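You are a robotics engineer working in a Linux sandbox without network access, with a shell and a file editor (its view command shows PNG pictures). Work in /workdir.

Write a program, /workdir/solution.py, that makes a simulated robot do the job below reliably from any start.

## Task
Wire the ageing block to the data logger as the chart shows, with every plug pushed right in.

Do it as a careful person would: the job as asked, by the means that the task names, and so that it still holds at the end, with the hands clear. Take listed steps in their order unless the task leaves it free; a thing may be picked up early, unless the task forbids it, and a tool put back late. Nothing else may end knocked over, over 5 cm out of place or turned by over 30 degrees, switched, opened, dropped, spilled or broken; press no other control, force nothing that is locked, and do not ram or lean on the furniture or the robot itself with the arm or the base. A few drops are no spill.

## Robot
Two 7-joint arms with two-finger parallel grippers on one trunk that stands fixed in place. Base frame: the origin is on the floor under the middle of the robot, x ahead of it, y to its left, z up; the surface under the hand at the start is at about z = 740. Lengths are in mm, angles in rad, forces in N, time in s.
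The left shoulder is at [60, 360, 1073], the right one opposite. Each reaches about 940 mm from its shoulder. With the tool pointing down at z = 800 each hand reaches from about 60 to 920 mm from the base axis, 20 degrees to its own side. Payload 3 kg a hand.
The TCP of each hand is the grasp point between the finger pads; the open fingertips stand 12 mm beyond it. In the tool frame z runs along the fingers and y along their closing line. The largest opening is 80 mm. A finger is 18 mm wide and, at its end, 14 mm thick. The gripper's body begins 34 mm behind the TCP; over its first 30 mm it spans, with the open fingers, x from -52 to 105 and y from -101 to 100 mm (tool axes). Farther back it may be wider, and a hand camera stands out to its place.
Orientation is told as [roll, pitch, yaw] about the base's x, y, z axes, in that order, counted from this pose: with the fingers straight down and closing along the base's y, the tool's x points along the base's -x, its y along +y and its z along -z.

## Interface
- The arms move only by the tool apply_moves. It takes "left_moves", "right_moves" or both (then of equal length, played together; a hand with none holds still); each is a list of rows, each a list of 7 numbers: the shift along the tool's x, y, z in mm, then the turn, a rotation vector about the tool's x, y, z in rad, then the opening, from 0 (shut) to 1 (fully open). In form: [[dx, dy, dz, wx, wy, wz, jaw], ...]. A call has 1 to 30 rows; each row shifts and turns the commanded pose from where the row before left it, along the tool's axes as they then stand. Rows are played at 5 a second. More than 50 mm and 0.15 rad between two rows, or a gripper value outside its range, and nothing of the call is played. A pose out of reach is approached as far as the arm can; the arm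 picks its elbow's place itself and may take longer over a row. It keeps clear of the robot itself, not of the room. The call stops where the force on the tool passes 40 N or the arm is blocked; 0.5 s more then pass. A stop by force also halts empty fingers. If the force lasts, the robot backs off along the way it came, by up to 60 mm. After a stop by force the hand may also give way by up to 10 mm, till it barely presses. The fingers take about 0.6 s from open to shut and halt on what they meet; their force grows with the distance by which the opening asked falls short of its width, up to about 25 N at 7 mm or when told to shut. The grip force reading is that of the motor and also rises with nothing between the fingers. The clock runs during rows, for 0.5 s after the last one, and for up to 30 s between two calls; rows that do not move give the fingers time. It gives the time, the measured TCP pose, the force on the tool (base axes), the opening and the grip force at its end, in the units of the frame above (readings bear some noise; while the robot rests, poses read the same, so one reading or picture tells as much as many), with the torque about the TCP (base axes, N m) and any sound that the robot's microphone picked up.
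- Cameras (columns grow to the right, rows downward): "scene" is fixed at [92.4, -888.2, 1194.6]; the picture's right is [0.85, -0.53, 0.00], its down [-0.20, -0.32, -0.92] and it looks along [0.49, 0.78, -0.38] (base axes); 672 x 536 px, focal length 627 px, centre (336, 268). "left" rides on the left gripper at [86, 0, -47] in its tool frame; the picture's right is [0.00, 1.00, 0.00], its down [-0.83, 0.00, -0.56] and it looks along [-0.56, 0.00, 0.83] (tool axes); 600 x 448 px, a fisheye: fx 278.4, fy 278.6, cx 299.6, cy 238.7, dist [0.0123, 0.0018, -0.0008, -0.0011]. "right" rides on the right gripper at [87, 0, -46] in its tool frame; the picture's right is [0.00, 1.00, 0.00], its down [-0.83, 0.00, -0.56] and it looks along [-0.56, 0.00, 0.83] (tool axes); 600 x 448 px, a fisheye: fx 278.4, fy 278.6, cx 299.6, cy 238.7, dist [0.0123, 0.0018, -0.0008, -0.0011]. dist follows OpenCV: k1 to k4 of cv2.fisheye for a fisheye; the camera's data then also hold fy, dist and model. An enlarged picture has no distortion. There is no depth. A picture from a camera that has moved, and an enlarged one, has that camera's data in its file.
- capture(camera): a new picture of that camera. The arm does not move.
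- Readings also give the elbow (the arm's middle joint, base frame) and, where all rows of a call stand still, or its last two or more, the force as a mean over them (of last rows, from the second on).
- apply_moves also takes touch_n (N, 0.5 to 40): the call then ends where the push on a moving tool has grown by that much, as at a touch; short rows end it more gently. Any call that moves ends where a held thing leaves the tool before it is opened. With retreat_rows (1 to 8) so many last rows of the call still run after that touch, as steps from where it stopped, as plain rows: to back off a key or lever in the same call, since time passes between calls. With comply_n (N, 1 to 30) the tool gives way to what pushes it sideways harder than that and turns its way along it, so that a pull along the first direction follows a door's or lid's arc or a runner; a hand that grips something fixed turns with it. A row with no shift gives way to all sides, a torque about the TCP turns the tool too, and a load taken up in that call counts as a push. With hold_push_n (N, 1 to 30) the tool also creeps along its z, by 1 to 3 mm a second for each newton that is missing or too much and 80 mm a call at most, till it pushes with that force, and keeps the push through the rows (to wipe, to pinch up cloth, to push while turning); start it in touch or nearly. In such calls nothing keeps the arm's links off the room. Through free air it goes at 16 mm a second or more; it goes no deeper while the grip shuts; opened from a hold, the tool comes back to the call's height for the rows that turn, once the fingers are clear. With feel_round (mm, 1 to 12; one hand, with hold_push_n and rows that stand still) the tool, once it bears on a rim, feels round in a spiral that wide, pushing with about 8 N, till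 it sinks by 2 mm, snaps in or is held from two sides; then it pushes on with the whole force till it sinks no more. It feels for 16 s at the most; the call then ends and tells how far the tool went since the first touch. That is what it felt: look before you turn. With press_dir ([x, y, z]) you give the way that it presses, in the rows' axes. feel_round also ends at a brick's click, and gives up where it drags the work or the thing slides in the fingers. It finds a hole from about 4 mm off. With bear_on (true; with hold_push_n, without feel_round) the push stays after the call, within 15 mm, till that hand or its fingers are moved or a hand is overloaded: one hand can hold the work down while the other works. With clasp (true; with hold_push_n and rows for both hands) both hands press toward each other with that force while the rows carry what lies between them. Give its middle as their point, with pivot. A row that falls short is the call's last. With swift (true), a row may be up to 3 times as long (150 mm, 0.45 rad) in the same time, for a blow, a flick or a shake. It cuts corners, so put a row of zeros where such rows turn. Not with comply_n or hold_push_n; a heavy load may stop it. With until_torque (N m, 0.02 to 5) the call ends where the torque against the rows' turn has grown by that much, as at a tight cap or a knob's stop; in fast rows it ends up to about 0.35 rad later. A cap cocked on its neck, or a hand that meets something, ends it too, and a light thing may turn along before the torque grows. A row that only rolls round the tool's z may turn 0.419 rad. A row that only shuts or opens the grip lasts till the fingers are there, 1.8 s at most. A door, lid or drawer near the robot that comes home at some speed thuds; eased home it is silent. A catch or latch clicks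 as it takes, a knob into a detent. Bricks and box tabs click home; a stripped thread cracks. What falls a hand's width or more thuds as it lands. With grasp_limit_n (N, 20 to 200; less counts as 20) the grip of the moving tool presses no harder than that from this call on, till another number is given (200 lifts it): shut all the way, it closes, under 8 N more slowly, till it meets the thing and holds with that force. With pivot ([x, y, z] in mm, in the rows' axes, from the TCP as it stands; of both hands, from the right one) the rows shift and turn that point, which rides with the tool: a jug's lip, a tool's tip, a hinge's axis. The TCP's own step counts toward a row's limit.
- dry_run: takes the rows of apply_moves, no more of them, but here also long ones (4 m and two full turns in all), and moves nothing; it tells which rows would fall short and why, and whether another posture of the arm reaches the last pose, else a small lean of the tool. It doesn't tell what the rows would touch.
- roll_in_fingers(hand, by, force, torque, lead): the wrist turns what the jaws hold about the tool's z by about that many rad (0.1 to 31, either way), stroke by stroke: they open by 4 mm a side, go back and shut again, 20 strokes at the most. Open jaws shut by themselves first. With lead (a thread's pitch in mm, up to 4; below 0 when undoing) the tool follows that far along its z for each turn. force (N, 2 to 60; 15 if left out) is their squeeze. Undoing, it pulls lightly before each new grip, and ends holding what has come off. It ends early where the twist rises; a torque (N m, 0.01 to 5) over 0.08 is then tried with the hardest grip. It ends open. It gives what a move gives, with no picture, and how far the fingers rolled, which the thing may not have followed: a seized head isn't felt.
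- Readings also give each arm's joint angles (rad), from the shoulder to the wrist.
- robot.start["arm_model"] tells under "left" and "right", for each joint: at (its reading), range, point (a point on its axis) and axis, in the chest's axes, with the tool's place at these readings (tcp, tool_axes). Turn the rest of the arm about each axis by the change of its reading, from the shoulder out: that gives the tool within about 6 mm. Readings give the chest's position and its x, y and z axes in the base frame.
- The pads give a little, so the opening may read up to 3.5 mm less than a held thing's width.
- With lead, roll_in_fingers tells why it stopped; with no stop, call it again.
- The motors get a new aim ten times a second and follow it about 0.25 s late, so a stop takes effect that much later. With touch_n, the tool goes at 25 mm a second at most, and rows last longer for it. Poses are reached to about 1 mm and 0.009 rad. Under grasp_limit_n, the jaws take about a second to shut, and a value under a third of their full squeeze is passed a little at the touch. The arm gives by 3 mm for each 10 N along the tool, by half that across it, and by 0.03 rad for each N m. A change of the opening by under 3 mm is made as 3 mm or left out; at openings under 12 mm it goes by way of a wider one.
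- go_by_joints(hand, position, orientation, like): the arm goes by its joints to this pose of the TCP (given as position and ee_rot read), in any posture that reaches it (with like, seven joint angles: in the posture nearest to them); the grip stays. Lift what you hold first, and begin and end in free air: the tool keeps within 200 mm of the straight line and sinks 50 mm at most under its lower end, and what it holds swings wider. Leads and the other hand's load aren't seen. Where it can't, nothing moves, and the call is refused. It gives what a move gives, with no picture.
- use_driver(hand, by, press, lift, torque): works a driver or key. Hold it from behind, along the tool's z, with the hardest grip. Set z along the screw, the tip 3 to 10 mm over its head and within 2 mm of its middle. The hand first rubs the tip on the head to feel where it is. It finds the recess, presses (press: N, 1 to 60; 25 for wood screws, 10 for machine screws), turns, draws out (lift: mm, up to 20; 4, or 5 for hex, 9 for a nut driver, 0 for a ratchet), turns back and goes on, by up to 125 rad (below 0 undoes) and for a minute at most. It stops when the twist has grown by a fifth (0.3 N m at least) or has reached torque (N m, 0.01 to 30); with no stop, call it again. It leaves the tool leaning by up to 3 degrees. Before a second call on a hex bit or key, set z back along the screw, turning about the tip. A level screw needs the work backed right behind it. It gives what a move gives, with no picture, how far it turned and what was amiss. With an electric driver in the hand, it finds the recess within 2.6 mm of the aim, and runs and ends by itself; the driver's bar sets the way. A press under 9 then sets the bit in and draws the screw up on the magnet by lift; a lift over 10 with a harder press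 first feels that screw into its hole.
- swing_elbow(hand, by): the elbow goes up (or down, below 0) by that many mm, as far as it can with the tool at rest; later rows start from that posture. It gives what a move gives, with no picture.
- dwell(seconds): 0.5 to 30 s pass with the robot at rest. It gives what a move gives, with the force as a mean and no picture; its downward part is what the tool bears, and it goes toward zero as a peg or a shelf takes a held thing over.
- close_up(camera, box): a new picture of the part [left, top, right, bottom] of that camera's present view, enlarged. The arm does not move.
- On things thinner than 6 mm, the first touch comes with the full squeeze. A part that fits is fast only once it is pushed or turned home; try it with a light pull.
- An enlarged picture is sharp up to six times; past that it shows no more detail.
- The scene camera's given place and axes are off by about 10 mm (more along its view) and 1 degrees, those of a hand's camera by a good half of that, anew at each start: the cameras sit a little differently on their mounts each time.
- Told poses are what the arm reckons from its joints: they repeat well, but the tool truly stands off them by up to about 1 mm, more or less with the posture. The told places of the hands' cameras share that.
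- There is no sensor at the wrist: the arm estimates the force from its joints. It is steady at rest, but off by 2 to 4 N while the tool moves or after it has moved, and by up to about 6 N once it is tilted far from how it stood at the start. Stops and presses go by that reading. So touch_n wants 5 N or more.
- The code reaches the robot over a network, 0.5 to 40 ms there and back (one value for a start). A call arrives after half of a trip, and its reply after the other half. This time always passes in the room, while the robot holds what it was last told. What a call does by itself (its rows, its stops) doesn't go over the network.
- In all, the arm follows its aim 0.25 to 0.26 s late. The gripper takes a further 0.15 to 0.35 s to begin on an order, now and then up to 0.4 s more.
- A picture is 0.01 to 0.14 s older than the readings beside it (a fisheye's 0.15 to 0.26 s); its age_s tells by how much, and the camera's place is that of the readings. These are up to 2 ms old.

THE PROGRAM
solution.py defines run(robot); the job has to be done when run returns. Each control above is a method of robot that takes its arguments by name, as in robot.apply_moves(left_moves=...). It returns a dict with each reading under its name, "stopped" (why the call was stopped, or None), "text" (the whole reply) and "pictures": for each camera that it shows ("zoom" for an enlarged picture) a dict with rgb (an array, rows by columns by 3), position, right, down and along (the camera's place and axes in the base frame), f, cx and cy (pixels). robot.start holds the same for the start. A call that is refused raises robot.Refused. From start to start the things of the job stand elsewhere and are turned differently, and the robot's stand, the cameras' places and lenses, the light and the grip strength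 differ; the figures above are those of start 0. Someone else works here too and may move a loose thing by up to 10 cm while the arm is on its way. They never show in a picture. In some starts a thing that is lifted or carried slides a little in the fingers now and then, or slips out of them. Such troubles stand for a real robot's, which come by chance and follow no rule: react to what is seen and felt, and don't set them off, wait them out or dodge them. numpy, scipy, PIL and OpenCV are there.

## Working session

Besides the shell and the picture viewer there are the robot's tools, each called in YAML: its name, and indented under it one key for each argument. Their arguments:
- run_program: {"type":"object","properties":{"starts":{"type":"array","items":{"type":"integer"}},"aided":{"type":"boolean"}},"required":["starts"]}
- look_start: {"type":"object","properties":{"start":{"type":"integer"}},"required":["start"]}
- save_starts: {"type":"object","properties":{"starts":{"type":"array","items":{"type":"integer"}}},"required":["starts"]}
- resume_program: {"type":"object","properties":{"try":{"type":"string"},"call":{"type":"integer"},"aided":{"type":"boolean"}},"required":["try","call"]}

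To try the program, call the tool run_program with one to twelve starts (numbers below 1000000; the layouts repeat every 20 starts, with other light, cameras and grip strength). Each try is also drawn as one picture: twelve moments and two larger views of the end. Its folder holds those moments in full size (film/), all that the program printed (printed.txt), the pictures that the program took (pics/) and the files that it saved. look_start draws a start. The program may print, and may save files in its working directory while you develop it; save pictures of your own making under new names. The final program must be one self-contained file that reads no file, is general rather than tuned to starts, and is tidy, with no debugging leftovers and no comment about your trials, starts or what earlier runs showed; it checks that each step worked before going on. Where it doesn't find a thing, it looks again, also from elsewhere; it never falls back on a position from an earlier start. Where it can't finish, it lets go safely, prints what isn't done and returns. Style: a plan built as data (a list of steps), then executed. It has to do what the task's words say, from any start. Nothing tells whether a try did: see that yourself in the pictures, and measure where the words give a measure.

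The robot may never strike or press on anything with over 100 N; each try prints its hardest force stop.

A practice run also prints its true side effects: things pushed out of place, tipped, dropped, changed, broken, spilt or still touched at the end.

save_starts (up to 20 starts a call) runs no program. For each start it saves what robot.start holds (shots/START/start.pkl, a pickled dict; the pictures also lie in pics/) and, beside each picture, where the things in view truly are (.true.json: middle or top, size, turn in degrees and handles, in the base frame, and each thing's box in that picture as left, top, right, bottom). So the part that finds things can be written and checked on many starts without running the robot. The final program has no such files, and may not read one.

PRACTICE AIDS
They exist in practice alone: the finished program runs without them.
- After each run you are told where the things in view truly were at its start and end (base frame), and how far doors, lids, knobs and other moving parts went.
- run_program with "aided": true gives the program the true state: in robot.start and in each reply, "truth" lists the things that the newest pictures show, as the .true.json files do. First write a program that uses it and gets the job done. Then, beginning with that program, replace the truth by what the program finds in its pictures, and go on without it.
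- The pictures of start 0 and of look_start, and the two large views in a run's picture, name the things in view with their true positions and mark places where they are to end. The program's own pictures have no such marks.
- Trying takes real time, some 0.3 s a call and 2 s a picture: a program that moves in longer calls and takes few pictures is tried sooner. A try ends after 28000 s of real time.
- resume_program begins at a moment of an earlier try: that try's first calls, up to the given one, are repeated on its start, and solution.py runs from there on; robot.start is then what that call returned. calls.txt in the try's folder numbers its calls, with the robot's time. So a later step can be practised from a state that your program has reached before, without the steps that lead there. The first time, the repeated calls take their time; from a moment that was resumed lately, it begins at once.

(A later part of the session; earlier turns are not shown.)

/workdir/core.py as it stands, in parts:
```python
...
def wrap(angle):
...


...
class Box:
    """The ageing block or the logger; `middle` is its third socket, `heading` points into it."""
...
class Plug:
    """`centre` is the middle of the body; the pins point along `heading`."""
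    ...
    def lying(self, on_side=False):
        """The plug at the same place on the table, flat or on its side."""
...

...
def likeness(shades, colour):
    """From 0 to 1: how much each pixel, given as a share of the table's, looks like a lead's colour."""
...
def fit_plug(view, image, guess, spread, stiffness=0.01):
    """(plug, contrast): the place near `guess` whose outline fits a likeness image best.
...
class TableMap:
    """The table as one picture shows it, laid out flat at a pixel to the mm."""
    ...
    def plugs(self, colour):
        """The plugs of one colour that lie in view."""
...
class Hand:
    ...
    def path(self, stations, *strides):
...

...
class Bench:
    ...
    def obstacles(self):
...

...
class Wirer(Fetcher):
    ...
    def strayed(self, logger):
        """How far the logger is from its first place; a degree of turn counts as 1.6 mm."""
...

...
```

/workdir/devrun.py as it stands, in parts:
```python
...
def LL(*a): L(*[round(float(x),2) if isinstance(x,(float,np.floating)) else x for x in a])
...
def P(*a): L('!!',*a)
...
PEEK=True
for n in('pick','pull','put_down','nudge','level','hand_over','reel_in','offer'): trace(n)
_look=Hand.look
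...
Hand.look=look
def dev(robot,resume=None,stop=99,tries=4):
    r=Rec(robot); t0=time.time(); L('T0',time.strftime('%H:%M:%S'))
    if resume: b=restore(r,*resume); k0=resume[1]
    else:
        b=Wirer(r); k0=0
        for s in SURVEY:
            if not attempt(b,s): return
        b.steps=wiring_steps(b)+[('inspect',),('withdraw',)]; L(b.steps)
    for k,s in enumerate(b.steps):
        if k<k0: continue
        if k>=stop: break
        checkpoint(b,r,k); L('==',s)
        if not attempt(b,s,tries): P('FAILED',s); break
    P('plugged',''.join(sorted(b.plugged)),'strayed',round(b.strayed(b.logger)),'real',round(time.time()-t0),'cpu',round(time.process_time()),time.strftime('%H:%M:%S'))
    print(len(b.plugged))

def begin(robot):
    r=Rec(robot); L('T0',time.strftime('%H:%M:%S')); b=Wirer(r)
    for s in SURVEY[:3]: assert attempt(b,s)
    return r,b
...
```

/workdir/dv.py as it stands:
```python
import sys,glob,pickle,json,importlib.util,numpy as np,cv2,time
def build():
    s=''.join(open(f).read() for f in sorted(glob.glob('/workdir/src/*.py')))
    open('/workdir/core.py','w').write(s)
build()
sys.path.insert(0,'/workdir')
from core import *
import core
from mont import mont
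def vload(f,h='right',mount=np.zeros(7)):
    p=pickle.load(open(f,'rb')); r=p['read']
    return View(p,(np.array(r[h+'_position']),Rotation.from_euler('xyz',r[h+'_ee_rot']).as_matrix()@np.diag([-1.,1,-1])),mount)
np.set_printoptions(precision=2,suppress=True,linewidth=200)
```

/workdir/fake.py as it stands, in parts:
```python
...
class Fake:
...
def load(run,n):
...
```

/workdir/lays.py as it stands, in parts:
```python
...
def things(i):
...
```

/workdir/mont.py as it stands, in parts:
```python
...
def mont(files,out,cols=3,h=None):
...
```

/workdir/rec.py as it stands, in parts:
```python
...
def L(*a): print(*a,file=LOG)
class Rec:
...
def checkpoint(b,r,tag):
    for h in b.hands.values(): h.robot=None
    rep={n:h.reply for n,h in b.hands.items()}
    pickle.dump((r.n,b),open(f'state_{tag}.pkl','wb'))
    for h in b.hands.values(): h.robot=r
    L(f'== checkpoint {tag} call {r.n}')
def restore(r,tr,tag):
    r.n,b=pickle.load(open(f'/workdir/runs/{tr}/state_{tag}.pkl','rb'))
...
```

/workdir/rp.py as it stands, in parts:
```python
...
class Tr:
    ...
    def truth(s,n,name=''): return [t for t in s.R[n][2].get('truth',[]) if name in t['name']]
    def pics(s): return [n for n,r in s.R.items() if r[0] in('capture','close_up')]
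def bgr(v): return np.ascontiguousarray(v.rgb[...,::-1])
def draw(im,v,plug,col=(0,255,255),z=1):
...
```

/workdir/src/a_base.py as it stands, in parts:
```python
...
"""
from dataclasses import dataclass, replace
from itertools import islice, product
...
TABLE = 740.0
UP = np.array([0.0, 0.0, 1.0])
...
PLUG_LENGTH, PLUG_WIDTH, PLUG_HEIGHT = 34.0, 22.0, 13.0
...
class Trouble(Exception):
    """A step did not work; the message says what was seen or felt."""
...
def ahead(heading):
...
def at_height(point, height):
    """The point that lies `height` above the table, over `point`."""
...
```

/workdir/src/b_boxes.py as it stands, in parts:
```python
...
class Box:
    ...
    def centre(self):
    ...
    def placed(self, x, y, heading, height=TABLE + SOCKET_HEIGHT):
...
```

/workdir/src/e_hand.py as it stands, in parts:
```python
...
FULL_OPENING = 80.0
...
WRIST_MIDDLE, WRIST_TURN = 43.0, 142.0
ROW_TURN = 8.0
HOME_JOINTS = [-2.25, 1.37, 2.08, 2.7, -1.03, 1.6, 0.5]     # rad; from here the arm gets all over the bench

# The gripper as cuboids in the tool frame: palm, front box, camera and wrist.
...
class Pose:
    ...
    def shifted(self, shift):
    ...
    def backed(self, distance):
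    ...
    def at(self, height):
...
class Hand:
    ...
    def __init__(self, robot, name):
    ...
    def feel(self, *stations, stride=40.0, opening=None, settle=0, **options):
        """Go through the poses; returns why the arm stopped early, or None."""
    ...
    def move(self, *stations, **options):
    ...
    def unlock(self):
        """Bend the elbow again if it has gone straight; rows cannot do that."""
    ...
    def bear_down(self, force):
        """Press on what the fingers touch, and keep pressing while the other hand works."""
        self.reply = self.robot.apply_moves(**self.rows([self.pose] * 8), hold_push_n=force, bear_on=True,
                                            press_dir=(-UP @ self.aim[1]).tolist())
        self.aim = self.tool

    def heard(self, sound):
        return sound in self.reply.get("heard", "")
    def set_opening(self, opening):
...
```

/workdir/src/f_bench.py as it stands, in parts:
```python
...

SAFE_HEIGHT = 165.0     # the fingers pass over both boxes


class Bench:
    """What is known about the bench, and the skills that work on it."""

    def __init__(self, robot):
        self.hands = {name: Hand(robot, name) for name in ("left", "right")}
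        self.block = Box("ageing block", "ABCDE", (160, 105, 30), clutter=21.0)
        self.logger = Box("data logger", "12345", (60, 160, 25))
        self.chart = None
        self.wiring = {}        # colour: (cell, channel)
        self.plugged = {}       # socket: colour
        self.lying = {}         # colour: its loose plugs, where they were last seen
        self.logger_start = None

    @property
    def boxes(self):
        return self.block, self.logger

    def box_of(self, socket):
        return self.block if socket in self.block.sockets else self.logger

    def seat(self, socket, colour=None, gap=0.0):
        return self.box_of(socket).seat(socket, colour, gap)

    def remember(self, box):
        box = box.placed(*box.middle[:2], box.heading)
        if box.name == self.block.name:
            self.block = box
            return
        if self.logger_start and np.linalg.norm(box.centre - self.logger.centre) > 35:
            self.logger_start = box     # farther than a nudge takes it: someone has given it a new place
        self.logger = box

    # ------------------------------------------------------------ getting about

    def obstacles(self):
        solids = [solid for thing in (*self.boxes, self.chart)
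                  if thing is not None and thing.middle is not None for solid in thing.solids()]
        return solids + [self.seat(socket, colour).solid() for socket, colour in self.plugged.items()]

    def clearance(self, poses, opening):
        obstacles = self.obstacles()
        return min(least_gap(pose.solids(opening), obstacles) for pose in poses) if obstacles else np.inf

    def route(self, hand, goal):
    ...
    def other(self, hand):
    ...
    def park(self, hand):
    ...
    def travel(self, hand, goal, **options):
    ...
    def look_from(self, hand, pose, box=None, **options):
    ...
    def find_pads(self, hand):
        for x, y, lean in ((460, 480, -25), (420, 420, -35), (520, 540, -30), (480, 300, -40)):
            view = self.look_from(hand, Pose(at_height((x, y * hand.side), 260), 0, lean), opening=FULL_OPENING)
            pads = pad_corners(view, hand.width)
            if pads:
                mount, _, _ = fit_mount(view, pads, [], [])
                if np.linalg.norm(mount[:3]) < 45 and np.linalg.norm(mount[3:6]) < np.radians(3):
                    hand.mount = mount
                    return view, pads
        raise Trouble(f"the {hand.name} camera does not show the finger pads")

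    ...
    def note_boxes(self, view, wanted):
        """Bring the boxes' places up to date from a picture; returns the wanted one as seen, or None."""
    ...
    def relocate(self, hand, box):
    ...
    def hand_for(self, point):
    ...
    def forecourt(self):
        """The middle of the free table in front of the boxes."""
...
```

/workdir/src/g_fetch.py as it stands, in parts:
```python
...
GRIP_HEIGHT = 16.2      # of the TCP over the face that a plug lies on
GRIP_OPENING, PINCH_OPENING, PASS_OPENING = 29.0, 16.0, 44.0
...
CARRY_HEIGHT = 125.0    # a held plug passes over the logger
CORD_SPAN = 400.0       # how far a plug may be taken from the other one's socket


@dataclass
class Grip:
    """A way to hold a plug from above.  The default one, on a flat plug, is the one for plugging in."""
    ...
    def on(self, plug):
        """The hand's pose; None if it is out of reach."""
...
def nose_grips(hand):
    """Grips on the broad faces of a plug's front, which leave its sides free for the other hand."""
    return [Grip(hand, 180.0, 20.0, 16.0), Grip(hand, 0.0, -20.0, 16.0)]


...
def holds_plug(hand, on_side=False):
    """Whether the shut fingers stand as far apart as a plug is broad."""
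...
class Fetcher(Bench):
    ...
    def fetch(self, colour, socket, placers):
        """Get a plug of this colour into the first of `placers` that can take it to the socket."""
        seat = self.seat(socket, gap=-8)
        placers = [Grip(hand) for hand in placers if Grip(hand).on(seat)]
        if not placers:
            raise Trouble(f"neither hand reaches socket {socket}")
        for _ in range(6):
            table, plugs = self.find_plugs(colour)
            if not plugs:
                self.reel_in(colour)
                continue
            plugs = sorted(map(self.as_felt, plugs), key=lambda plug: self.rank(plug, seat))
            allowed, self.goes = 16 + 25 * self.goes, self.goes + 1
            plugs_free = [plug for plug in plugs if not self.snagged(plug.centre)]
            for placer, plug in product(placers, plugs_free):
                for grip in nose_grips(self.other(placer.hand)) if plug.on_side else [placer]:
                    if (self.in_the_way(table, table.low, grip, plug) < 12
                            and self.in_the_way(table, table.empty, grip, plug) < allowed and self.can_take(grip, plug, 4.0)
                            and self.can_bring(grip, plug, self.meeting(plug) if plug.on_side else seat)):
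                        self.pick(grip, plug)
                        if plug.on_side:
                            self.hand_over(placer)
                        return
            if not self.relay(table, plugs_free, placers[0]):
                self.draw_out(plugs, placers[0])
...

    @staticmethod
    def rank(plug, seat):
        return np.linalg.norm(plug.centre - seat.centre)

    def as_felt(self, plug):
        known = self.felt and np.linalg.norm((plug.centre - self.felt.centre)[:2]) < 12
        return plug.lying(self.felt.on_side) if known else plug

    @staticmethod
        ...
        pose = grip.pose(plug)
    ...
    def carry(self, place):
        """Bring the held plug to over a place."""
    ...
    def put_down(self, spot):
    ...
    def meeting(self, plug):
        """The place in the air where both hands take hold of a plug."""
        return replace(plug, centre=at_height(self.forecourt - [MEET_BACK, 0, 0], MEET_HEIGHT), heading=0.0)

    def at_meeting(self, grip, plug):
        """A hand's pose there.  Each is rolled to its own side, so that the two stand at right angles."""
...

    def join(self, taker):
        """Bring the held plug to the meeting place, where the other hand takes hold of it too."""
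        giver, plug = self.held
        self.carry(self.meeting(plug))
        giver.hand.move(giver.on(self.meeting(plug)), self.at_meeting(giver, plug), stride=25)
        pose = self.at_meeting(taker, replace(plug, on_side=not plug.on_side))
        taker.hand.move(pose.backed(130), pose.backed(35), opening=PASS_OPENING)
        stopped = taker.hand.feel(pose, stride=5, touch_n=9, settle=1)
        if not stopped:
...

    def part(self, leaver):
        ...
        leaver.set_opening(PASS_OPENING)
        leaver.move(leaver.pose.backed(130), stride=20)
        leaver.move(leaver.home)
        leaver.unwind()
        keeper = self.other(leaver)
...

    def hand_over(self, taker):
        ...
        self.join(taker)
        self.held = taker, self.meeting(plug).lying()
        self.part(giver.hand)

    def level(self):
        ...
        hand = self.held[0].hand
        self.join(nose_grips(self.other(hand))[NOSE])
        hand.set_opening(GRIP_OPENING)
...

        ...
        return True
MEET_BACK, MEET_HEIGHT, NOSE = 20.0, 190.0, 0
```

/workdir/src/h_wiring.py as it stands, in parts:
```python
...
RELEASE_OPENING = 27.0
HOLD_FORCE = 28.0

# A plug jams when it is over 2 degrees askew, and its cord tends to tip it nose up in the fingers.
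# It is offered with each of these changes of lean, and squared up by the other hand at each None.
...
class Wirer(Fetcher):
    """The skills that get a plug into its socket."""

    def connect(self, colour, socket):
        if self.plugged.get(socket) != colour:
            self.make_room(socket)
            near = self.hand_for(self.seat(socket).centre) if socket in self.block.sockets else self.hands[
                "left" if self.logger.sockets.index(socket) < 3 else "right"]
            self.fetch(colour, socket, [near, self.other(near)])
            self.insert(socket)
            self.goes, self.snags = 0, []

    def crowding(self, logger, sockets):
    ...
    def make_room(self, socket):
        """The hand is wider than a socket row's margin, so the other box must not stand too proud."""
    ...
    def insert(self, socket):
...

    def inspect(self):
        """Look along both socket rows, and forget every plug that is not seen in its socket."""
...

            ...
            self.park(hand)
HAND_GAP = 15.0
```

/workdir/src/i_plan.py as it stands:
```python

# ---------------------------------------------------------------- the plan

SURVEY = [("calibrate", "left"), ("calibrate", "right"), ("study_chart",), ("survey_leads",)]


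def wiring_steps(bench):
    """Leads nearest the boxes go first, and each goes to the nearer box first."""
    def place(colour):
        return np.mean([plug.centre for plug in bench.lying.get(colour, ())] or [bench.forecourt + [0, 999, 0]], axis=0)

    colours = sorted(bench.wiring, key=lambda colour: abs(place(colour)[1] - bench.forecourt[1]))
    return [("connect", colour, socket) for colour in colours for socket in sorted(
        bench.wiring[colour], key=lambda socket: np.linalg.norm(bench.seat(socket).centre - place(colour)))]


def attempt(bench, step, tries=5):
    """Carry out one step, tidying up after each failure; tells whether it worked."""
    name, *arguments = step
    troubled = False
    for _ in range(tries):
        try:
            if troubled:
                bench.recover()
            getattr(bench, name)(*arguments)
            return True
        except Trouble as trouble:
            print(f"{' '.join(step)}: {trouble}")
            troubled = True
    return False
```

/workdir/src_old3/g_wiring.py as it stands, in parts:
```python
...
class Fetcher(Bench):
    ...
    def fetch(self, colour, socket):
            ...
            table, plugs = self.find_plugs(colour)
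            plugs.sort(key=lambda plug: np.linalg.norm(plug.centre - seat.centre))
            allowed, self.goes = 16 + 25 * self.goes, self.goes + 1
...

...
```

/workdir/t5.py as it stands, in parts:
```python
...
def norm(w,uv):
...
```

```bash
cd /workdir; python - <<'E'
def sub(p,a,b,n=1):
    s=open(p).read(); assert s.count(a)==n,(p,a,s.count(a)); open(p,'w').write(s.replace(a,b))
f='src/f_bench.py'
sub(f,"""        for x, y, lean in ((460, 480, -25), (420, 420, -35), (520, 540, -30), (480, 300, -40)):
            view""","""        for _ in range(len(self.pad_places)):
            x, y, lean = self.pad_places[0]
            self.pad_places.rotate(-1)
            view""")
sub(f,"""        self.logger_start = None

    @property""","""        self.logger_start = None
        self.pad_places = deque(PAD_PLACES)

    @property""")
sub(f,"""SAFE_HEIGHT = 165.0     # the fingers pass over both boxes
""","""SAFE_HEIGHT = 165.0     # the fingers pass over both boxes

# (x, y on the hand's own side, lean) from which a camera may see its dark pads against the light table.
PAD_PLACES = [(480, 310, -35), (440, 380, -35), (520, 260, -42), (460, 480, -25), (540, 420, -35), (420, 240, -40)]
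""")
sub('src/a_base.py',"from dataclasses import","from collections import deque\nfrom dataclasses import")
e='src/e_hand.py'
sub(e,"""press_dir=(-UP @ self.aim[1]).tolist())
        self.aim = self.tool
""","""press_dir=(-UP @ self.aim[1]).tolist())
        position, axes = self.tool
        self.aim = position - BEARING_DEPTH * UP, axes
""")
sub(e,"ROW_TURN = 8.0\n","ROW_TURN = 8.0\nBEARING_DEPTH = 15.0    # the commanded pose lies this far beyond a hand that bears on something\n")
g='src/g_fetch.py'
sub(g,"MEET_BACK, MEET_HEIGHT, NOSE = 20.0, 190.0, 0\n","")
sub(g,"""        return replace(plug, centre=at_height(self.forecourt - [MEET_BACK, 0, 0], MEET_HEIGHT), heading=0.0)
""","""        x, y, _ = self.forecourt
        return replace(plug, centre=at_height((max(x, MEETING_REACH), y), MEETING_HEIGHT), heading=0.0)
""")
sub(g,"""CORD_SPAN = 400.0       # how far a plug may be taken from the other one's socket
""","""CORD_SPAN = 400.0       # how far a plug may be taken from the other one's socket
MEETING_HEIGHT = 200.0
MEETING_REACH = 480.0   # the hands need this much room before the trunk to meet
""")
sub(g,"""        self.carry(self.meeting(plug))
        giver.hand.move(giver.on(self.meeting(plug)), self.at_meeting(giver, plug), stride=25)
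        pose = self.at_meeting(taker, replace(plug, on_side=not plug.on_side))
        taker.hand.move(pose.backed(130), pose.backed(35), opening=PASS_OPENING)
""","""        self.carry(replace(plug, centre=self.forecourt, heading=0.0))
        giver.hand.move(giver.on(self.meeting(plug)), self.at_meeting(giver, plug), stride=25)
        pose = self.at_meeting(taker, replace(plug, on_side=not plug.on_side))
        taker.hand.move(self.aside(taker.hand, pose), pose.backed(80), pose.backed(35), opening=PASS_OPENING)
""")
sub(g,"""    def join(self, taker):""","""    @staticmethod
    def aside(hand, pose):
        \"\"\"A station between a hand's home and its pose at the meeting place.\"\"\"
        return replace(pose.shifted([0, 260 * hand.side, 80]), roll=pose.roll / 2)

    def join(self, taker):""")
sub(g,"""        leaver.move(leaver.pose.backed(130), stride=20)
        leaver.move(leaver.home)
""","""        pose = leaver.pose
        leaver.move(pose.backed(80), stride=20)
        leaver.move(self.aside(leaver, pose), leaver.home)
""")
sub(g,"""        self.held = taker, self.meeting(plug).lying()
""","""        self.held = taker, Plug(plug.colour, self.forecourt, 0.0).lying()
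""")
sub(g,"nose_grips(self.other(hand))[NOSE]","nose_grips(self.other(hand))[0]")
sub(g,"[Grip(hand, 180.0, 20.0, 16.0), Grip(hand, 0.0, -20.0, 16.0)]","[Grip(hand, 0.0, -20.0, 16.0), Grip(hand, 180.0, 20.0, 16.0)]")
sub(g,"""key=lambda plug: self.rank(plug, seat))""","""key=lambda plug: np.linalg.norm(plug.centre - seat.centre))""")
sub(g,"""    @staticmethod
    def rank(plug, seat):
        return np.linalg.norm(plug.centre - seat.centre)

""","")
h='src/h_wiring.py'
sub(h,"HAND_GAP = 15.0\n","")
sub(h,"HOLD_FORCE = 28.0\n","HOLD_FORCE = 28.0\nHAND_GAP = 15.0         # between the two arms\n")
sub(h,'''    def connect(self, colour, socket):
        if self.plugged.get(socket) != colour:
            self.make_room(socket)
            near = self.hand_for(self.seat(socket).centre) if socket in self.block.sockets else self.hands[
                "left" if self.logger.sockets.index(socket) < 3 else "right"]
            self.fetch(colour, socket, [near, self.other(near)])
            self.insert(socket)
            self.goes, self.snags = 0, []
''','''    def __init__(self, robot):
        super().__init__(robot)
        self.proud = {}         # socket: how far its plug stands out

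    def unfinished(self):
        """(colour, socket) for each plug that is not known to be right in."""
        return [(colour, socket) for colour, sockets in self.wiring.items() for socket in sockets
                if socket not in self.plugged or socket in self.proud]

    def connect(self, colour, socket):
        if (colour, socket) not in self.unfinished():
            return
        self.make_room(socket)
        if socket in self.proud:
            self.unplug(socket)
        else:
            self.fetch(colour, socket, self.placers(socket))
        self.insert(socket)
        self.goes, self.snags = 0, []

    def placers(self, socket):
        """The grips that reach a socket.  At the logger, the first leaves the other hand room to hold it."""
        if socket in self.block.sockets:
            first = self.hand_for(self.seat(socket).centre)
        else:
            first = self.hands["left" if self.logger.sockets.index(socket) < 3 else "right"]
        grips = [grip for grip in (Grip(first), Grip(self.other(first))) if grip.on(self.seat(socket, gap=-8))]
        if not grips:
            raise Trouble(f"neither hand reaches socket {socket}")
        return grips

    def unplug(self, socket):
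        """Draw out a plug that stands proud, so that it can be put in afresh."""
        grip, colour = self.placers(socket)[0], self.plugged[socket]
        hand = grip.hand
        self.relocate(hand, self.box_of(socket))
        pose = grip.on(self.seat(socket, gap=self.proud[socket]))
        if pose is None:
            raise Trouble(f"the hand no longer gets to socket {socket}")
        self.travel(hand, pose.at(CARRY_HEIGHT), opening=RELEASE_OPENING)
        hand.move(pose.shifted(25 * UP), stride=15)
        hand.move(pose, stride=5, touch_n=9)
        hand.set_opening(0)
        del self.plugged[socket], self.proud[socket]
        if not holds_plug(hand):
            raise Trouble(f"there is no plug to take hold of at socket {socket}")
        self.held = grip, Plug(colour, self.forecourt, 0.0).lying()
        hand.move(pose.shifted(-30 * ahead(pose.yaw)), stride=5)
''')
sub(g,'''        """Get a plug of this colour into the first of `placers` that can take it to the socket."""
        seat = self.seat(socket, gap=-8)
        placers = [Grip(hand) for hand in placers if Grip(hand).on(seat)]
        if not placers:
            raise Trouble(f"neither hand reaches socket {socket}")
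''','''        """Get a plug of this colour into the first of the grips `placers` that can take it to the socket."""
        seat = self.seat(socket, gap=-8)
''')
s=open(h).read(); i=s.index("    def inspect(self):")
s=s[:i]+'''    def gaps(self, box, back, lean):
        """For the sockets of a box in which the right plug is seen: how far it stands out."""
        hand = self.hand_for(box.middle)
        pose = Pose(at_height(box.middle - back * ahead(box.heading), 160), box.heading, lean)
        view = self.look_from(hand, pose, opening=FULL_OPENING)
        if not self.note_boxes(view, box):
            self.relocate(hand, box)
            return {}
        gaps = {}
        for socket in set(box.sockets) & set(self.plugged):
            seat = self.seat(socket, self.plugged[socket])
            plug, contrast = fit_plug(view, likeness(view.rgb / hand.shade, seat.colour),
                                      self.seat(socket, seat.colour, 4), (6, 0.5, 0.2, 1, 1))
            if contrast > 0.12:
                gaps[socket] = (seat.centre - plug.centre) @ seat.axes[:, 0]
        return gaps

    def inspect(self):
        """Look along both socket rows; a plug that is in doubt is looked at from elsewhere too."""
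        for sockets in (self.block.sockets, self.logger.sockets):
            gaps = {socket: np.inf for socket in sockets if socket in self.plugged}
            for back, lean in ((70, 15), (40, 0), (100, 25)):
                if any(gap > SEATED_GAP for gap in gaps.values()):
                    for socket, gap in self.gaps(self.box_of(sockets[0]), back, lean).items():
                        gaps[socket] = min(gaps[socket], gap)
            for socket, gap in gaps.items():
                self.proud.pop(socket, None)
                if gap == np.inf:
                    print(f"the {self.plugged.pop(socket)} plug is no longer in socket {socket}")
                elif gap > SEATED_GAP:
                    print(f"the plug in socket {socket} stands out by {gap:.0f} mm")
                    self.proud[socket] = gap

    def recover(self):
        """Put back whatever a hand still holds, bring both hands clear and see where the logger is."""
        holder = self.held and self.held[0].hand
        if holder and holder.width < PLUG_HEIGHT - 3:
            self.held = holder = None
        for hand in self.hands.values():
            hand.unlock()
            if hand is not holder:
                if hand.opening == 0 and hand.width > 1.0:
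                    hand.set_opening(hand.width + 6)
                hand.feel(hand.pose.at(max(SAFE_HEIGHT, hand.pose.position[2] - TABLE)), stride=15)
                self.park(hand)
        if holder:
            holder.feel(replace(holder.pose.shifted(-20 * ahead(holder.pose.yaw)), roll=0.0), stride=10)
            self.put_down(self.held[1])
        if self.logger_start:
            self.relocate(self.hands["right"], self.logger)

    def withdraw(self):
        """Bring the hands clear; a plug that could not be put back is set down where it is."""
        if self.held:
            hand, self.held = self.held[0].hand, None
            hand.feel(hand.pose.at(GRIP_HEIGHT), stride=10, touch_n=7)
            hand.set_opening(hand.width + 9)
        for hand in self.hands.values():
            self.park(hand)
'''
s=s.replace("HOLD_FORCE = 28.0\n","HOLD_FORCE = 28.0\nSEATED_GAP = 2.5        # a plug that is seen farther from the face is not right in\n")
open(h,'w').write(s)
open('src/i_plan.py','w').write('''

# ---------------------------------------------------------------- the plan

SURVEY = [("calibrate", "left"), ("calibrate", "right"), ("study_chart",), ("survey_leads",)]
CHECKS = [("restore_logger",), ("inspect",)]
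ROUNDS, TRIES = 3, 4
EASY_HAUL = 280.0       # takes up a lead's slack without dragging its other plug


def wiring_steps(bench):
    """The leads nearest the boxes go first, each with the end that leaves its other plug in peace."""
    def place(colour):
        return np.mean([plug.centre for plug in bench.lying.get(colour, ())] or [bench.forecourt + [0, 999, 0]], axis=0)

    def order(connection):
        colour, socket = connection
        haul = np.linalg.norm(bench.seat(socket).centre - place(colour))
        return abs(place(colour)[1] - bench.forecourt[1]), colour, abs(haul - EASY_HAUL)

    return [("connect", *connection) for connection in sorted(bench.unfinished(), key=order)]


def attempt(bench, step):
    """Carry out one step, tidying up after each failure; tells whether it worked."""
    name, *arguments = step
    for _ in range(TRIES):
        try:
            if bench.troubled:
                bench.recover()
                bench.troubled = False
            getattr(bench, name)(*arguments)
            return True
        except (Trouble, bench.refusal) as trouble:
            print(f"{' '.join(step)}: {trouble}")
            bench.troubled = True
    return False


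def wire(bench):
    """Go through the plan till every plug is seen to be in; returns what is left undone."""
    for step in SURVEY:
        if not attempt(bench, step):
            return [f"nothing is wired, as the step '{' '.join(step)}' failed"]
    for _ in range(ROUNDS):
        failed = [step for step in wiring_steps(bench) + CHECKS if not attempt(bench, step)]
        undone = [f"the {colour} plug is not right in socket {socket}" for colour, socket in bench.unfinished()]
        undone += [f"the step '{step[0]}' failed" for step in CHECKS if step in failed]
        if not undone:
            break
    return undone


def run(robot):
    bench = Wirer(robot)
    undone = wire(bench)
    if not attempt(bench, ("withdraw",)):
        bench.troubled = False
        if not attempt(bench, ("withdraw",)):
            undone.append("the hands are not clear")
    print("not done: " + "; ".join(undone) if undone else "done: every plug was heard to snap in and is seen in its socket")
''')
sub(f,"        self.pad_places = deque(PAD_PLACES)\n","        self.pad_places = deque(PAD_PLACES)\n        self.troubled = False   # a step has failed and the hands are yet to be brought clear\n        self.refusal = robot.Refused\n")
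E
cat src/c_chart.py; cat solution.py
```

```text
# ---------------------------------------------------------------- the chart

CHART_WIDTH, CHART_HEIGHT, CHART_RISE, CHART_TILT = 420.0, 300.0, 251.0, 20.0
CHART_ROWS = -54.0 + 43.4 * np.arange(5)    # down from the board's middle
SWATCH_SIDE, GLYPH_SIDE = 107.0, 155.0      # to either side of it


@dataclass
class Chart:
    middle: np.ndarray
    heading: float

    @property
    def axes(self):
        return body_axes(self.heading, -CHART_TILT)

    def patch(self, view, left, down, width, height):
        _, across, up = self.axes.T
        return view.sample(grid(self.middle + left * across - down * up, -across, -up, width, height, 2.0))

    def solids(self):
        """The board and its foot."""
        board = np.array([3.0, CHART_WIDTH / 2, CHART_HEIGHT / 2])
        return [Solid(self.middle, self.axes, board),
                Solid.spanning(at_height(self.middle, 0), body_axes(self.heading), (-88, -125, 0), (74, 125, 10))]


def find_chart(view, near):
    """The chart that stands within some 15 cm of `near`; None if the picture doesn't show it."""
    points = grid(np.zeros(2), np.array([1, 0]), np.array([0, 1]), CHART_WIDTH, CHART_HEIGHT, 1.0)
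    side = np.abs(points[..., 0])
    off_row = np.abs(points[..., 1, None] - CHART_ROWS).min(axis=-1)
    ink = np.select([points[..., 1] < -111, (np.abs(side - SWATCH_SIDE) < 15) & (off_row < 9),
                     (np.abs(side - 70) < 24) & (off_row < 3), (np.abs(side - GLYPH_SIDE) < 12) & (off_row < 15),
                     (side < 38) & (off_row < 8)], [80, 100, 100, 60, 55], 0)
    point, heading = at_height(near, CHART_RISE), 0.0
    for depths, turns, margins, scale in ((range(-150, 151, 15), range(-24, 25, 8), (200, 30), 0.2),
                                          (range(-16, 17, 4), range(-6, 7, 2), (20, 20), 0.5)):
        planes = [(point + [depth, 0, 0], heading + turn, -body_axes(heading + turn, -CHART_TILT)[:, 2])
                  for depth, turn in product(depths, turns)]
        score, point, heading = sweep(view, shrunk(-ink, scale), scale, planes, margins)
        if point is None:
            return None
    return Chart(point, heading) if score > 0.5 else None


def glyph(image):
    """The character in the middle of a grey picture, brought to a standard size."""
    ink = np.abs(image - np.median(image))
    count, parts, boxes, _ = cv2.connectedComponentsWithStats(np.uint8(ink > 0.45 * np.percentile(ink, 99)))
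    if count < 2:
        return np.zeros(32 * 32)
    left, top, width, height, _ = boxes[1 + boxes[1:, 4].argmax()]
    gain = 26.0 / height
    shift = [[gain, 0, 15.5 - gain * (left + (width - 1) / 2)], [0, gain, 15.5 - gain * (top + (height - 1) / 2)]]
    shape = cv2.GaussianBlur(cv2.warpAffine(ink, np.array(shift), (32, 32)), (0, 0), 1.0).ravel()
    return (shape - shape.mean()) / (shape.std() * 32)


def pair_off(likeness, names, least):
    """One name for each row of `likeness`; None unless each is that row's own clear best."""
    best = likeness.argmax(axis=1)
    if len(set(best)) < len(names) or likeness.max(axis=1).min() < least:
        return None
    return [names[index] for index in best]


def read_chart(chart, view, boxes):
    """{colour: (cell, channel)}; the characters are read by comparing them with the boxes' labels."""
    swatches = [np.median(chart.patch(view, SWATCH_SIDE, down, 20, 10), axis=(0, 1))
                / np.median(chart.patch(view, SWATCH_SIDE, down + 21, 20, 10), axis=(0, 1)) for down in CHART_ROWS]
    seen, known = (np.array(shades) / np.linalg.norm(shades, axis=1, keepdims=True)
                   for shades in (swatches, list(COLOURS.values())))
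    columns = [pair_off(seen @ known.T, list(COLOURS), 0.95)]
    for box, left in zip(boxes, (GLYPH_SIDE, -GLYPH_SIDE)):
        seen = np.array([glyph(grey(chart.patch(view, left, down, 56, 43))) for down in CHART_ROWS])
        known = np.array([glyph(box.label_pattern(label)) for label in box.sockets])
        columns.append(pair_off(seen @ known.T, box.sockets, 0.7))
    if None in columns:
        return None
    return {colour: (cell, channel) for colour, cell, channel in zip(*columns)}


import sys; sys.path.insert(0,'/workdir')
import e1
def run(robot): e1.run(robot)
```

```bash
cd /workdir; python - <<'E'
s=open('devrun.py').read()
i=s.index('def dev(robot'); j=s.index('def begin(')
s=s[:i]+'''def dev(robot,resume=None,stop=999,prep=None):
    r=Rec(robot); t0=time.time(); L('T0',time.strftime('%H:%M:%S')); k=[0]; B=[]
    W=core.Wirer; att=core.attempt
    def mk(_):
        b=W(r)
        if resume:
            fresh=b; b=restore(r,*resume); k[0]=resume[1]; core.SURVEY=[]
            for n,v in vars(fresh).items():
                if not hasattr(b,n): setattr(b,n,v)
        if prep: prep(b)
        B.append(b); return b
    class Stop(Exception): pass
    def at(b,s):
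        if k[0]>=stop: raise Stop
        if b.wiring and b.lying: checkpoint(b,r,k[0])
        k[0]+=1; L('==',s,'t',max(h.reply.get('time_s',0) for h in b.hands.values()))
        o=att(b,s)
        if not o: P('FAILED',s)
        return o
    core.Wirer=mk; core.attempt=at
    try: core.run(r)
    except Stop: pass
    b=B[0]
    P('plugged',''.join(sorted(b.plugged)),'strayed',b.logger_start and round(b.strayed(b.logger)),'real',round(time.time()-t0),'cpu',round(time.process_time()),time.strftime('%H:%M:%S'))
    print(len(b.plugged))
_gaps=Wirer.gaps
def gaps(s,*a):
    o=_gaps(s,*a); LL('  > gaps',{k:round(float(v),1) for k,v in sorted(o.items())}); return o
Wirer.gaps=gaps

'''+s[j:]
s=s.replace("'reel_in','offer')","'reel_in','offer','unplug','recover')")
open('devrun.py','w').write(s)
s=open('rec.py').read()
s=s.replace("    for h in b.hands.values(): h.robot=None\n","    for h in b.hands.values(): h.robot=None\n    b.refusal=None\n").replace("    for h in b.hands.values(): h.robot=r\n","    for h in b.hands.values(): h.robot=r\n    b.refusal=r.Refused\n")
open('rec.py','w').write(s)
open('solution.py','w').write('''import sys; sys.path.insert(0,'/workdir')
from devrun import dev
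def run(robot): dev(robot)
''')
E
python -c "import dv"; python -m pyflakes core.py 2>&1 | head; nproc; free -g | head -2; df -h /workdir | tail -1; du -sh runs
cat fake.py | head -80
```

```text
python3.13: No module named pyflakes
2
               total        used        free      shared  buff/cache   available
Mem:               3           0           3           0           0           3
/dev/vda        252G  3.9G   78G   5% /
2.3G	runs
from rp import *
class Fake:
    class Refused(Exception): pass
    def __init__(s,b): s.b=b; s.w=21.2; s.n=0
    def dry_run(s,**k): return {'text':'every row is in reach'}
    def go_by_joints(s,hand,**k): return s.b.hands[hand].reply
    def apply_moves(s,**k):
        n='left' if 'left_moves' in k else 'right'; h=s.b.hands[n]; p,A=h.aim
        for r in k[n+'_moves']:
            assert np.linalg.norm(r[:3])<=50 and np.linalg.norm(r[3:6])<=.15 and 0<=r[6]<=1,r
            p=p+A@r[:3]; A=A@Rotation.from_rotvec(r[3:6]).as_matrix()
        o=dict(h.reply); o[n+'_position']=p; o[n+'_ee_rot']=Rotation.from_matrix(A@tool_axes(0,0).T).as_euler('xyz'); o[n+'_gripper_width']=max(s.w,80*r[6]); o['stopped']=None; o.pop('heard',0)
        if 'feel_round' in k: o['stopped']='it sank'; o[n+'_position']=p+A@k['press_dir']*17
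        s.n+=1; return o
def load(run,n):
    T=Tr(run); v,h=T.view(n); b=T.bench(n); b.held=None; b.snags=[]; b.goes=0
    for bx,f in((b.block,35),(b.logger,9)): bx.__dict__['firmness']=f
    F=Fake(b)
    for x in b.hands.values(): x.robot=F; x.look=lambda box=None: v; x.shade=h.shade
    b.note_boxes=lambda v,w: w
    return b,F
if __name__=='__main__':
    core.L=print
    for run,n,col,sock,w in(('026_start10',360,'yellow','1',12.4),('026_start10',329,'yellow','1',21.2),('026_start0',71,'green','C',21.2),('026_start0',49,'green','C',21.2)):
        b,F=load(run,n); F.w=w; t=time.time()
        for nm in('pick','put_down','pull','topple','nudge'):
            def g(*a,f=getattr(b,nm),nm=nm): print(' ',nm,[(x.centre,round(x.heading)) if isinstance(x,Plug) else (x.hand.name,x.about,x.lean) if isinstance(x,Grip) else '' for x in a],round(time.time()-t,1)); return f(*a)
            setattr(b,nm,g)
        b.make_room=lambda s:0
        attempt(b,('connect',col,sock),2); print(F.n)
    b.inspect()
```

```bash
cd /workdir; cat > lint.py <<'E'
import ast,builtins,sys,re,symtable
src=open(sys.argv[1] if len(sys.argv)>1 else 'core.py').read(); t=ast.parse(src)
top=symtable.symtable(src,'c','exec'); G={s.get_name() for s in top.get_symbols() if s.is_assigned() or s.is_imported() or s.is_namespace()}
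def walk(tb):
    for s in tb.get_symbols():
        if s.is_global() and s.is_referenced() and s.get_name() not in G and not hasattr(builtins,s.get_name()): print('undefined',s.get_name(),tb.get_name())
    for c in tb.get_children(): walk(c)
walk(top)
names=G|{n.name for n in ast.walk(t) if isinstance(n,ast.FunctionDef)}
for n in sorted(names):
    if len(re.findall(r'\b'+n+r'\b',src))<2 and n not in('run',) and not n.startswith('__'): print('unused',n)
attrs={n.attr for n in ast.walk(t) if isinstance(n,ast.Attribute) and isinstance(n.value,ast.Name) and n.value.id in('self','bench','hand')}
known=names|{n.attr for n in ast.walk(t) if isinstance(n,ast.Attribute) and isinstance(n.ctx,ast.Store)}|{n.target.id for n in ast.walk(t) if isinstance(n,ast.AnnAssign)}
print('unknown attrs',attrs-known); print('long',[i+1 for i,l in enumerate(src.split('\n')) if len(l)>125])
E
python lint.py; cat > t23.py <<'E'
from fake import *
import glob
for run in('031_start0','031_start7','031_start1','031_start2','031_start5','031_start8'):
    T=Tr(run); b=T.states[0][1]; b.proud={}; b.troubled=False; b.refusal=Fake.Refused
    print(run,[s[1][:3]+s[2] for s in wiring_steps(b)],b.forecourt)
F=Fake(b)
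for x in b.hands.values(): x.robot=F
n=T.pics()[-1]; v,h=T.view(n)
for x in b.hands.values(): x.look=lambda box=None: v
b.note_boxes=lambda v,w: w
b.plugged={'A':'red','2':'red'}
b.inspect(); print(b.plugged,b.proud)
b.plugged={'A':'red','2':'red'}; b.proud={'2':5.}
core.holds_plug=lambda *a:True
attempt(b,('connect','red','2')); print(b.held,F.n)
attempt(b,('withdraw',))
E
timeout 500 python t23.py
```

```text
unknown attrs set()
long [1415, 1568, 1579]
031_start0 ['greC', 'gre4', 'red2', 'redA', 'bluD', 'blu5', 'bla3', 'blaE', 'yelB', 'yel1'] [488.15 -64.82 785.  ]
031_start7 ['greC', 'gre4', 'yel1', 'yelB', 'bluD', 'blu5', 'red2', 'redA', 'bla3', 'blaE'] [541.35  32.99 785.  ]
031_start1 ['greC', 'gre4', 'red2', 'redA', 'bluD', 'blu5', 'bla3', 'blaE', 'yelB', 'yel1'] [587.3  -68.74 785.  ]
031_start2 ['greC', 'gre4', 'red2', 'redA', 'bluD', 'blu5', 'yelB', 'yel1', 'blaE', 'bla3'] [543.03 -24.72 785.  ]
031_start5 ['greC', 'gre4', 'bluD', 'blu5', 'red2', 'redA', 'yelB', 'yel1', 'bla3', 'blaE'] [492.35  32.85 785.  ]
031_start8 ['gre4', 'greC', 'bluD', 'blu5', 'red2', 'redA', 'yelB', 'yel1', 'blaE', 'bla3'] [609.3   16.69 785.  ]
the red plug is no longer in socket A
the red plug is no longer in socket 2
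{} {}Traceback (most recent call last):
  File "/workdir/t23.py", line 15, in <module>
    attempt(b,('connect','red','2')); print(b.held,F.n)
    ~~~~~~~^^^^^^^^^^^^^^^^^^^^^^^^^
  File "/workdir/core.py", line 1735, in attempt
    getattr(bench, name)(*arguments)
    ~~~~~~~~~~~~~~~~~~~~^^^^^^^^^^^^
  File "/workdir/core.py", line 1466, in connect
    self.unplug(socket)
    ~~~~~~~~~~~^^^^^^^^
  File "/workdir/core.py", line 1485, in unplug
    grip, colour = self.placers(socket)[0], self.plugged[socket]
                   ~~~~~~~~~~~~^^^^^^^^
  File "/workdir/core.py", line 1478, in placers
    grips = [grip for grip in (Grip(first), Grip(self.other(first))) if grip.on(self.seat(socket, gap=-8))]
                                                                        ~~~~~~~^^^^^^^^^^^^^^^^^^^^^^^^^^^
  File "/workdir/core.py", line 1114, in on
    return self.hand.fitted(self.pose(plug))
           ~~~~~~~~~~~~~~~~^^^^^^^^^^^^^^^^^
  File "/workdir/core.py", line 764, in fitted
    way = pose.position - WRIST_BACK * along - self.shoulder
                                               ^^^^^^^^^^^^^
AttributeError: 'Hand' object has no attribute 'shoulder'
```

```bash
cd /workdir; cat lays.py | head -30; ls data | head -30; python - <<'E'
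import json,glob
t=json.load(open('data/3/truth.json')); print(type(t), [(x['name'],x['centre'],x.get('yaw')) for x in (t if isinstance(t,list) else t.values())][:20])
E
```

```text
from dv import *
from lay import boxes
COL=dict(red=(40,40,220),yellow=(0,200,230),green=(40,150,40),blue=(220,110,30),black=(20,20,20))
def things(i):
    T=json.load(open(f'data/{i}/truth.json'))
    for f in glob.glob(f'shots/{i}/pics/*.true.json')+glob.glob(f'shots/{i}/*.true.json'):
        j=json.load(open(f)); j=j['things'] if isinstance(j,dict) and 'things' in j else j
        T=T+[t for t in j if isinstance(t,dict)]
    out=[]
    for t in T:
        if not any(o['name']==t['name'] and np.linalg.norm(np.array(o['centre'])-t['centre'])<10 for o in out): out.append(t)
    return out
def schem(i,S=.33):
    im=np.full((int(750*S),int(1400*S),3),225,np.uint8)
    px=lambda p:(int((700-p[1])*S*16),int((950-p[0])*S*16))
    for t in things(i):
        n=t['name']
        if 'lead' in n:
            c=t['corners']; cv2.polylines(im,[np.int32([px(p) for p in c])],True,COL[n.split()[0]],1,cv2.LINE_AA,4)
        elif 'size' in t:
            h=t['yaw']+90; c=np.array(t['centre'])
            if 'plug' in n:
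                P=[c+a*ahead(h)+b*leftward(h) for a,b in((-21,-11),(13,-11),(28,0),(13,11),(-21,11))]
                cv2.fillPoly(im,[np.int32([px(p) for p in P])],COL[n.split()[0]],cv2.LINE_AA,4)
            elif n in('ageing block','data logger'):
                P=[c+a*ahead(h)+b*leftward(h) for a,b in((-60,-105),(60,-105),(60,105),(-60,105))]
                cv2.fillPoly(im,[np.int32([px(p) for p in P])],(150,150,150) if 'block' in n else (130,90,70),cv2.LINE_AA,4)
            elif 'chart' in n:
                P=[c+a*ahead(h)+b*leftward(h) for a,b in((-88,-125),(74,-125),(74,125),(-88,125))]
                cv2.polylines(im,[np.int32([px(p) for p in P])],True,(100,100,100),1,cv2.LINE_AA,4)
0
1
10
11
12
13
14
15
16
17
18
19
2
3
4
5
6
7
8
9
<class 'list'> [('red lead', [457.0, -334.0, 742.0], None), ('red plug', [594.0, -292.0, 746.0], -77.0), ('red plug', [595.0, -332.0, 746.0], -84.0), ('yellow lead', [508.0, 483.0, 742.0], None), ('yellow plug', [639.0, 430.0, 746.0], -122.0), ('yellow plug', [612.0, 388.0, 746.0], -122.0), ('green lead', [461.0, 48.0, 742.0], None), ('green plug', [491.0, -90.0, 746.0], -178.0), ('green plug', [441.0, -92.0, 746.0], -178.0), ('blue lead', [572.0, 200.0, 742.0], None), ('blue plug', [674.0, 298.0, 746.0], -56.0), ('blue plug', [702.0, 256.0, 746.0], -57.0), ('black lead', [585.0, -395.0, 742.0], None), ('black plug', [720.0, -356.0, 746.0], -84.0), ('black plug', [726.0, -406.0, 746.0], -87.0), ('ageing block', [690.0, 104.0, 800.0], -94.0), ('data logger', [700.0, -142.0, 790.0], -104.0)]
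```

```bash
cd /workdir; cat > t24.py <<'E'
from lays import things
from dv import *
W=dict(red='A2',yellow='B1',green='C4',blue='D5',black='E3')
for i in range(20):
    T=things(i); B={}
    for n,ss in(('ageing block','ABCDE'),('data logger','12345')):
        t=next(t for t in T if t['name']==n); h=t['yaw']+90
        b=Box(n,ss,()).placed(*(np.array(t['centre'])-60*ahead(h))[:2],h)
        for s in ss: B[s]=b.seat(s).centre
    o=''
    for c,ss in W.items():
        P=[t for t in T if t['name']==c+' plug']
        if not P: continue
        m=np.mean([t['centre'] for t in P],0)
        o+=f" {c[:3]} "+'/'.join(f"{s}:{np.linalg.norm(B[s]-m):3.0f}" for s in ss)+f" h{wrap(P[0]['yaw']+90):4.0f}"
    print(f'{i:2d}',o)
E
python t24.py 2>&1 | tail -20
```

```text
 0  red A:493/2:227 h  -7 yel B:273/1:459 h -17 gre C:202/4:124 h-119 blu D:233/5:494 h -19 bla E:463/3:317 h  30
 1  red A:486/2:269 h   2 yel B:285/1:480 h -22 gre C:357/4:121 h-105 blu D:263/5:543 h -21 bla E:462/3:320 h   9
 2  red A:464/2:201 h -35 yel B:200/1:378 h  -4 gre C:360/4:174 h-108 blu D:231/5:498 h  35 bla E:396/3:239 h -15
 3  red A:503/2:234 h  13 yel B:263/1:457 h -32 gre C:252/4:170 h -88 blu D:225/5:487 h  34 bla E:428/3:278 h   6
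 4  red A:539/2:289 h -20 yel B:332/1:486 h  12 gre C:236/4: 92 h-115 blu D:246/5:509 h  23 bla E:456/3:311 h -16
 5  red A:554/2:303 h  -8 yel B:240/1:440 h  35 gre C:339/4:126 h-126 blu D:187/5:460 h -29 bla E:424/3:264 h  -9
 6  red A:493/2:214 h   8 yel B:292/1:493 h -20 gre C:260/4:187 h-121 blu D:239/5:503 h -14 bla E:368/3:205 h  39
 7  red A:517/2:242 h  11 yel B:125/1:314 h   2 gre C:227/4:158 h-125 blu D:266/5:521 h  10 bla E:498/3:352 h  35
 8  red A:488/2:222 h  -1 yel B:271/1:466 h  -6 gre C:198/4:206 h -87 blu D:158/5:419 h  -5 bla E:410/3:249 h -29
 9  red A:533/2:290 h  -6 yel B:279/1:465 h  16 gre C:217/4:103 h -88 blu D:261/5:517 h  15 bla E:418/3:271 h  -2
10  red A:500/2:228 h  19 yel B:265/1:455 h  32 gre C:190/4:162 h -65 blu D:241/5:515 h  -3 bla E:444/3:291 h  -6
11  red A:457/2:198 h  12 yel B:248/1:369 h -12 gre C:254/4:115 h -82 blu D:245/5:511 h   6 bla E:490/3:322 h  34
12  red A:453/2:187 h  30 yel B:301/1:454 h  -6 gre C:257/4:153 h -80 blu D:192/5:468 h   1 bla E:417/3:265 h   0
13  red A:412/2:147 h -10 yel B:247/1:434 h  11 gre C:298/4:155 h-103 blu D:246/5:505 h   9 bla E:418/3:265 h -17
14  red A:476/2:200 h -26 yel B:296/1:483 h -10 gre C:318/4:113 h -93 blu D:162/5:428 h  32 bla E:454/3:287 h  15
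15  red A:463/2:201 h  13 yel B:246/1:427 h  23 gre C:300/4:151 h -59 blu D:212/5:457 h  31 bla E:384/3:278 h  37
16  red A:445/2:182 h   9 yel B:289/1:466 h  -9 gre C:159/4:199 h -95 blu D:299/5:545 h   7 bla E:443/3:301 h -23
17  red A:501/2:241 h  -8 yel B:313/1:492 h  19 gre C:217/4:140 h-107 blu D:231/5:493 h  21 bla E:490/3:353 h -23
18  red A:481/2:227 h -21 yel B:261/1:387 h  23 gre C:235/4:118 h -87 blu D:218/5:479 h   2 bla E:385/3:229 h  21
19  red A:523/2:239 h -15 yel B:266/1:450 h -30 gre C:371/4:143 h -83 blu D:234/5:516 h  -3 bla E:364/3:223 h -10
```

```bash
cd /workdir; python - <<'E'
p='src/i_plan.py'; s=open(p).read()
i=s.index('EASY_HAUL = '); j=s.index('def attempt')
s=s[:i]+'''

def wiring_steps(bench):
    """The leads nearest the boxes go first, each to the nearer box first.

    A lead that lies crosswise goes first to the box behind its plugs, or its bend would swing off the table.
    """
    def order(connection):
        colour, socket = connection
        plug, *_ = bench.lying.get(colour) or [Plug(colour, bench.forecourt + [0, 999, 0], 0.0)]
        way = bench.seat(socket).centre - plug.centre
        return (abs(plug.centre[1] - bench.forecourt[1]), colour,
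                way @ ahead(plug.heading) if abs(plug.heading) > 50 else np.linalg.norm(way))

    return [("connect", *connection) for connection in sorted(bench.unfinished(), key=order)]


'''+s[j:]
open(p,'w').write(s)
p='t23.py'; s=open(p).read()
s=s.replace("F=Fake(b)\n","F=Fake(b)\nfor x in b.hands.values(): x.shoulder=np.array([60,360*x.side,1073.])\n")
open(p,'w').write(s)
E
timeout 500 python t23.py
```

```text
031_start0 ['greC', 'gre4', 'red2', 'redA', 'bluD', 'blu5', 'bla3', 'blaE', 'yelB', 'yel1'] [488.15 -64.82 785.  ]
031_start7 ['greC', 'gre4', 'yelB', 'yel1', 'bluD', 'blu5', 'red2', 'redA', 'bla3', 'blaE'] [541.35  32.99 785.  ]
031_start1 ['greC', 'gre4', 'red2', 'redA', 'bluD', 'blu5', 'bla3', 'blaE', 'yelB', 'yel1'] [587.3  -68.74 785.  ]
031_start2 ['greC', 'gre4', 'red2', 'redA', 'bluD', 'blu5', 'yelB', 'yel1', 'blaE', 'bla3'] [543.03 -24.72 785.  ]
031_start5 ['greC', 'gre4', 'bluD', 'blu5', 'red2', 'redA', 'yelB', 'yel1', 'blaE', 'bla3'] [492.35  32.85 785.  ]
031_start8 ['greC', 'gre4', 'bluD', 'blu5', 'red2', 'redA', 'yelB', 'yel1', 'blaE', 'bla3'] [609.3   16.69 785.  ]
the red plug is no longer in socket A
the red plug is no longer in socket 2
{} {}
connect red 2: the red plug did not snap into socket 2
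connect red 2: no loose red plug was found
connect red 2: no loose red plug was found
connect red 2: no loose red plug was found
None 164
```

```bash
cd /workdir; cat > t25.py <<'E'
from rp import *
for run in('031_start2','031_start5','031_start8'):
    T=Tr(run); b=T.states[0][1]
    print(run,T.states[0][0],{c:[(p.centre[:2].round().tolist(),round(p.heading)) for p in v] for c,v in b.lying.items()})
    print([ (n,[(t['centre'][:2]) for t in T.truth(n,'black plug')]) for n in T.pics() if n<=T.states[0][0]][-4:])
E
python t25.py
```

```text
031_start2 38 {'yellow': [([765.0, 266.0], -5), ([768.0, 316.0], -5)], 'blue': [([593.0, 242.0], 35), ([565.0, 284.0], 36)], 'black': [([771.0, 696.0], -86), ([778.0, 690.0], 1), ([720.0, 690.0], -2)], 'red': [([578.0, -258.0], -35), ([550.0, -299.0], -36)], 'green': [([461.0, -204.0], -108), ([508.0, -219.0], -107)]}
[(28, [[704.0, -354.0], [692.0, -402.0]]), (30, [[704.0, -354.0], [692.0, -402.0]]), (34, [[704.0, -354.0], [692.0, -402.0]]), (38, [[704.0, -354.0], [692.0, -402.0]])]
031_start5 36 {'yellow': [([609.0, 409.0], 36), ([579.0, 450.0], 36)], 'blue': [([549.0, 272.0], -32), ([569.0, 313.0], -29)], 'red': [([760.0, -274.0], -6), ([752.0, -324.0], -8)], 'green': [([456.0, -130.0], -126), ([496.0, -160.0], -124)], 'black': [([373.0, -525.0], -90), ([624.0, -321.0], -11), ([616.0, -371.0], -9)]}
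[(26, [[627.0, -321.0], [619.0, -371.0]]), (28, [[627.0, -321.0], [619.0, -371.0]]), (32, [[627.0, -321.0], [619.0, -371.0]]), (36, [[627.0, -321.0], [619.0, -371.0]])]
031_start8 50 {'yellow': [([746.0, 464.0], -5), ([741.0, 415.0], -6)], 'green': [([607.0, 12.0], -89), ([559.0, 22.0], -92)], 'blue': [([676.0, 204.0], 9), ([669.0, 260.0], -4)], 'black': [([850.0, 741.0], 2), ([794.0, 735.0], -1), ([603.0, 744.0], -83), ([850.0, 741.0], 1)], 'red': [([774.0, -248.0], -2), ([771.0, -298.0], 3)]}
[(39, [[698.0, -328.0], [676.0, -369.0]]), (41, [[698.0, -328.0], [676.0, -369.0]]), (46, [[698.0, -328.0], [676.0, -369.0]]), (50, [[698.0, -328.0], [676.0, -369.0]])]
```

```bash
cd /workdir; cat > t25.py <<'E'
from rp import *
ims=[]
for run in('031_start2','031_start5','031_start8'):
    T=Tr(run); b=T.states[0][1]
    for l in open(f'runs/{run}/log.txt'):
        if 'survey_leads' in l and 'capture' in l:
            n=int(l.split()[0][1:]); v,h=T.view(n)
            t=TableMap(v,h.shade,b.obstacles(),380); P=t.plugs('black')
            bad=[p for p in P if p.centre[1]>0 or p.centre[0]<400]
            if bad:
                im=bgr(v)
                for p in P: draw(im,v,p)
                ims.append(im)
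mont(ims[:6],'v/m.png',3)
E
python t25.py
```

```text
(no output)
```

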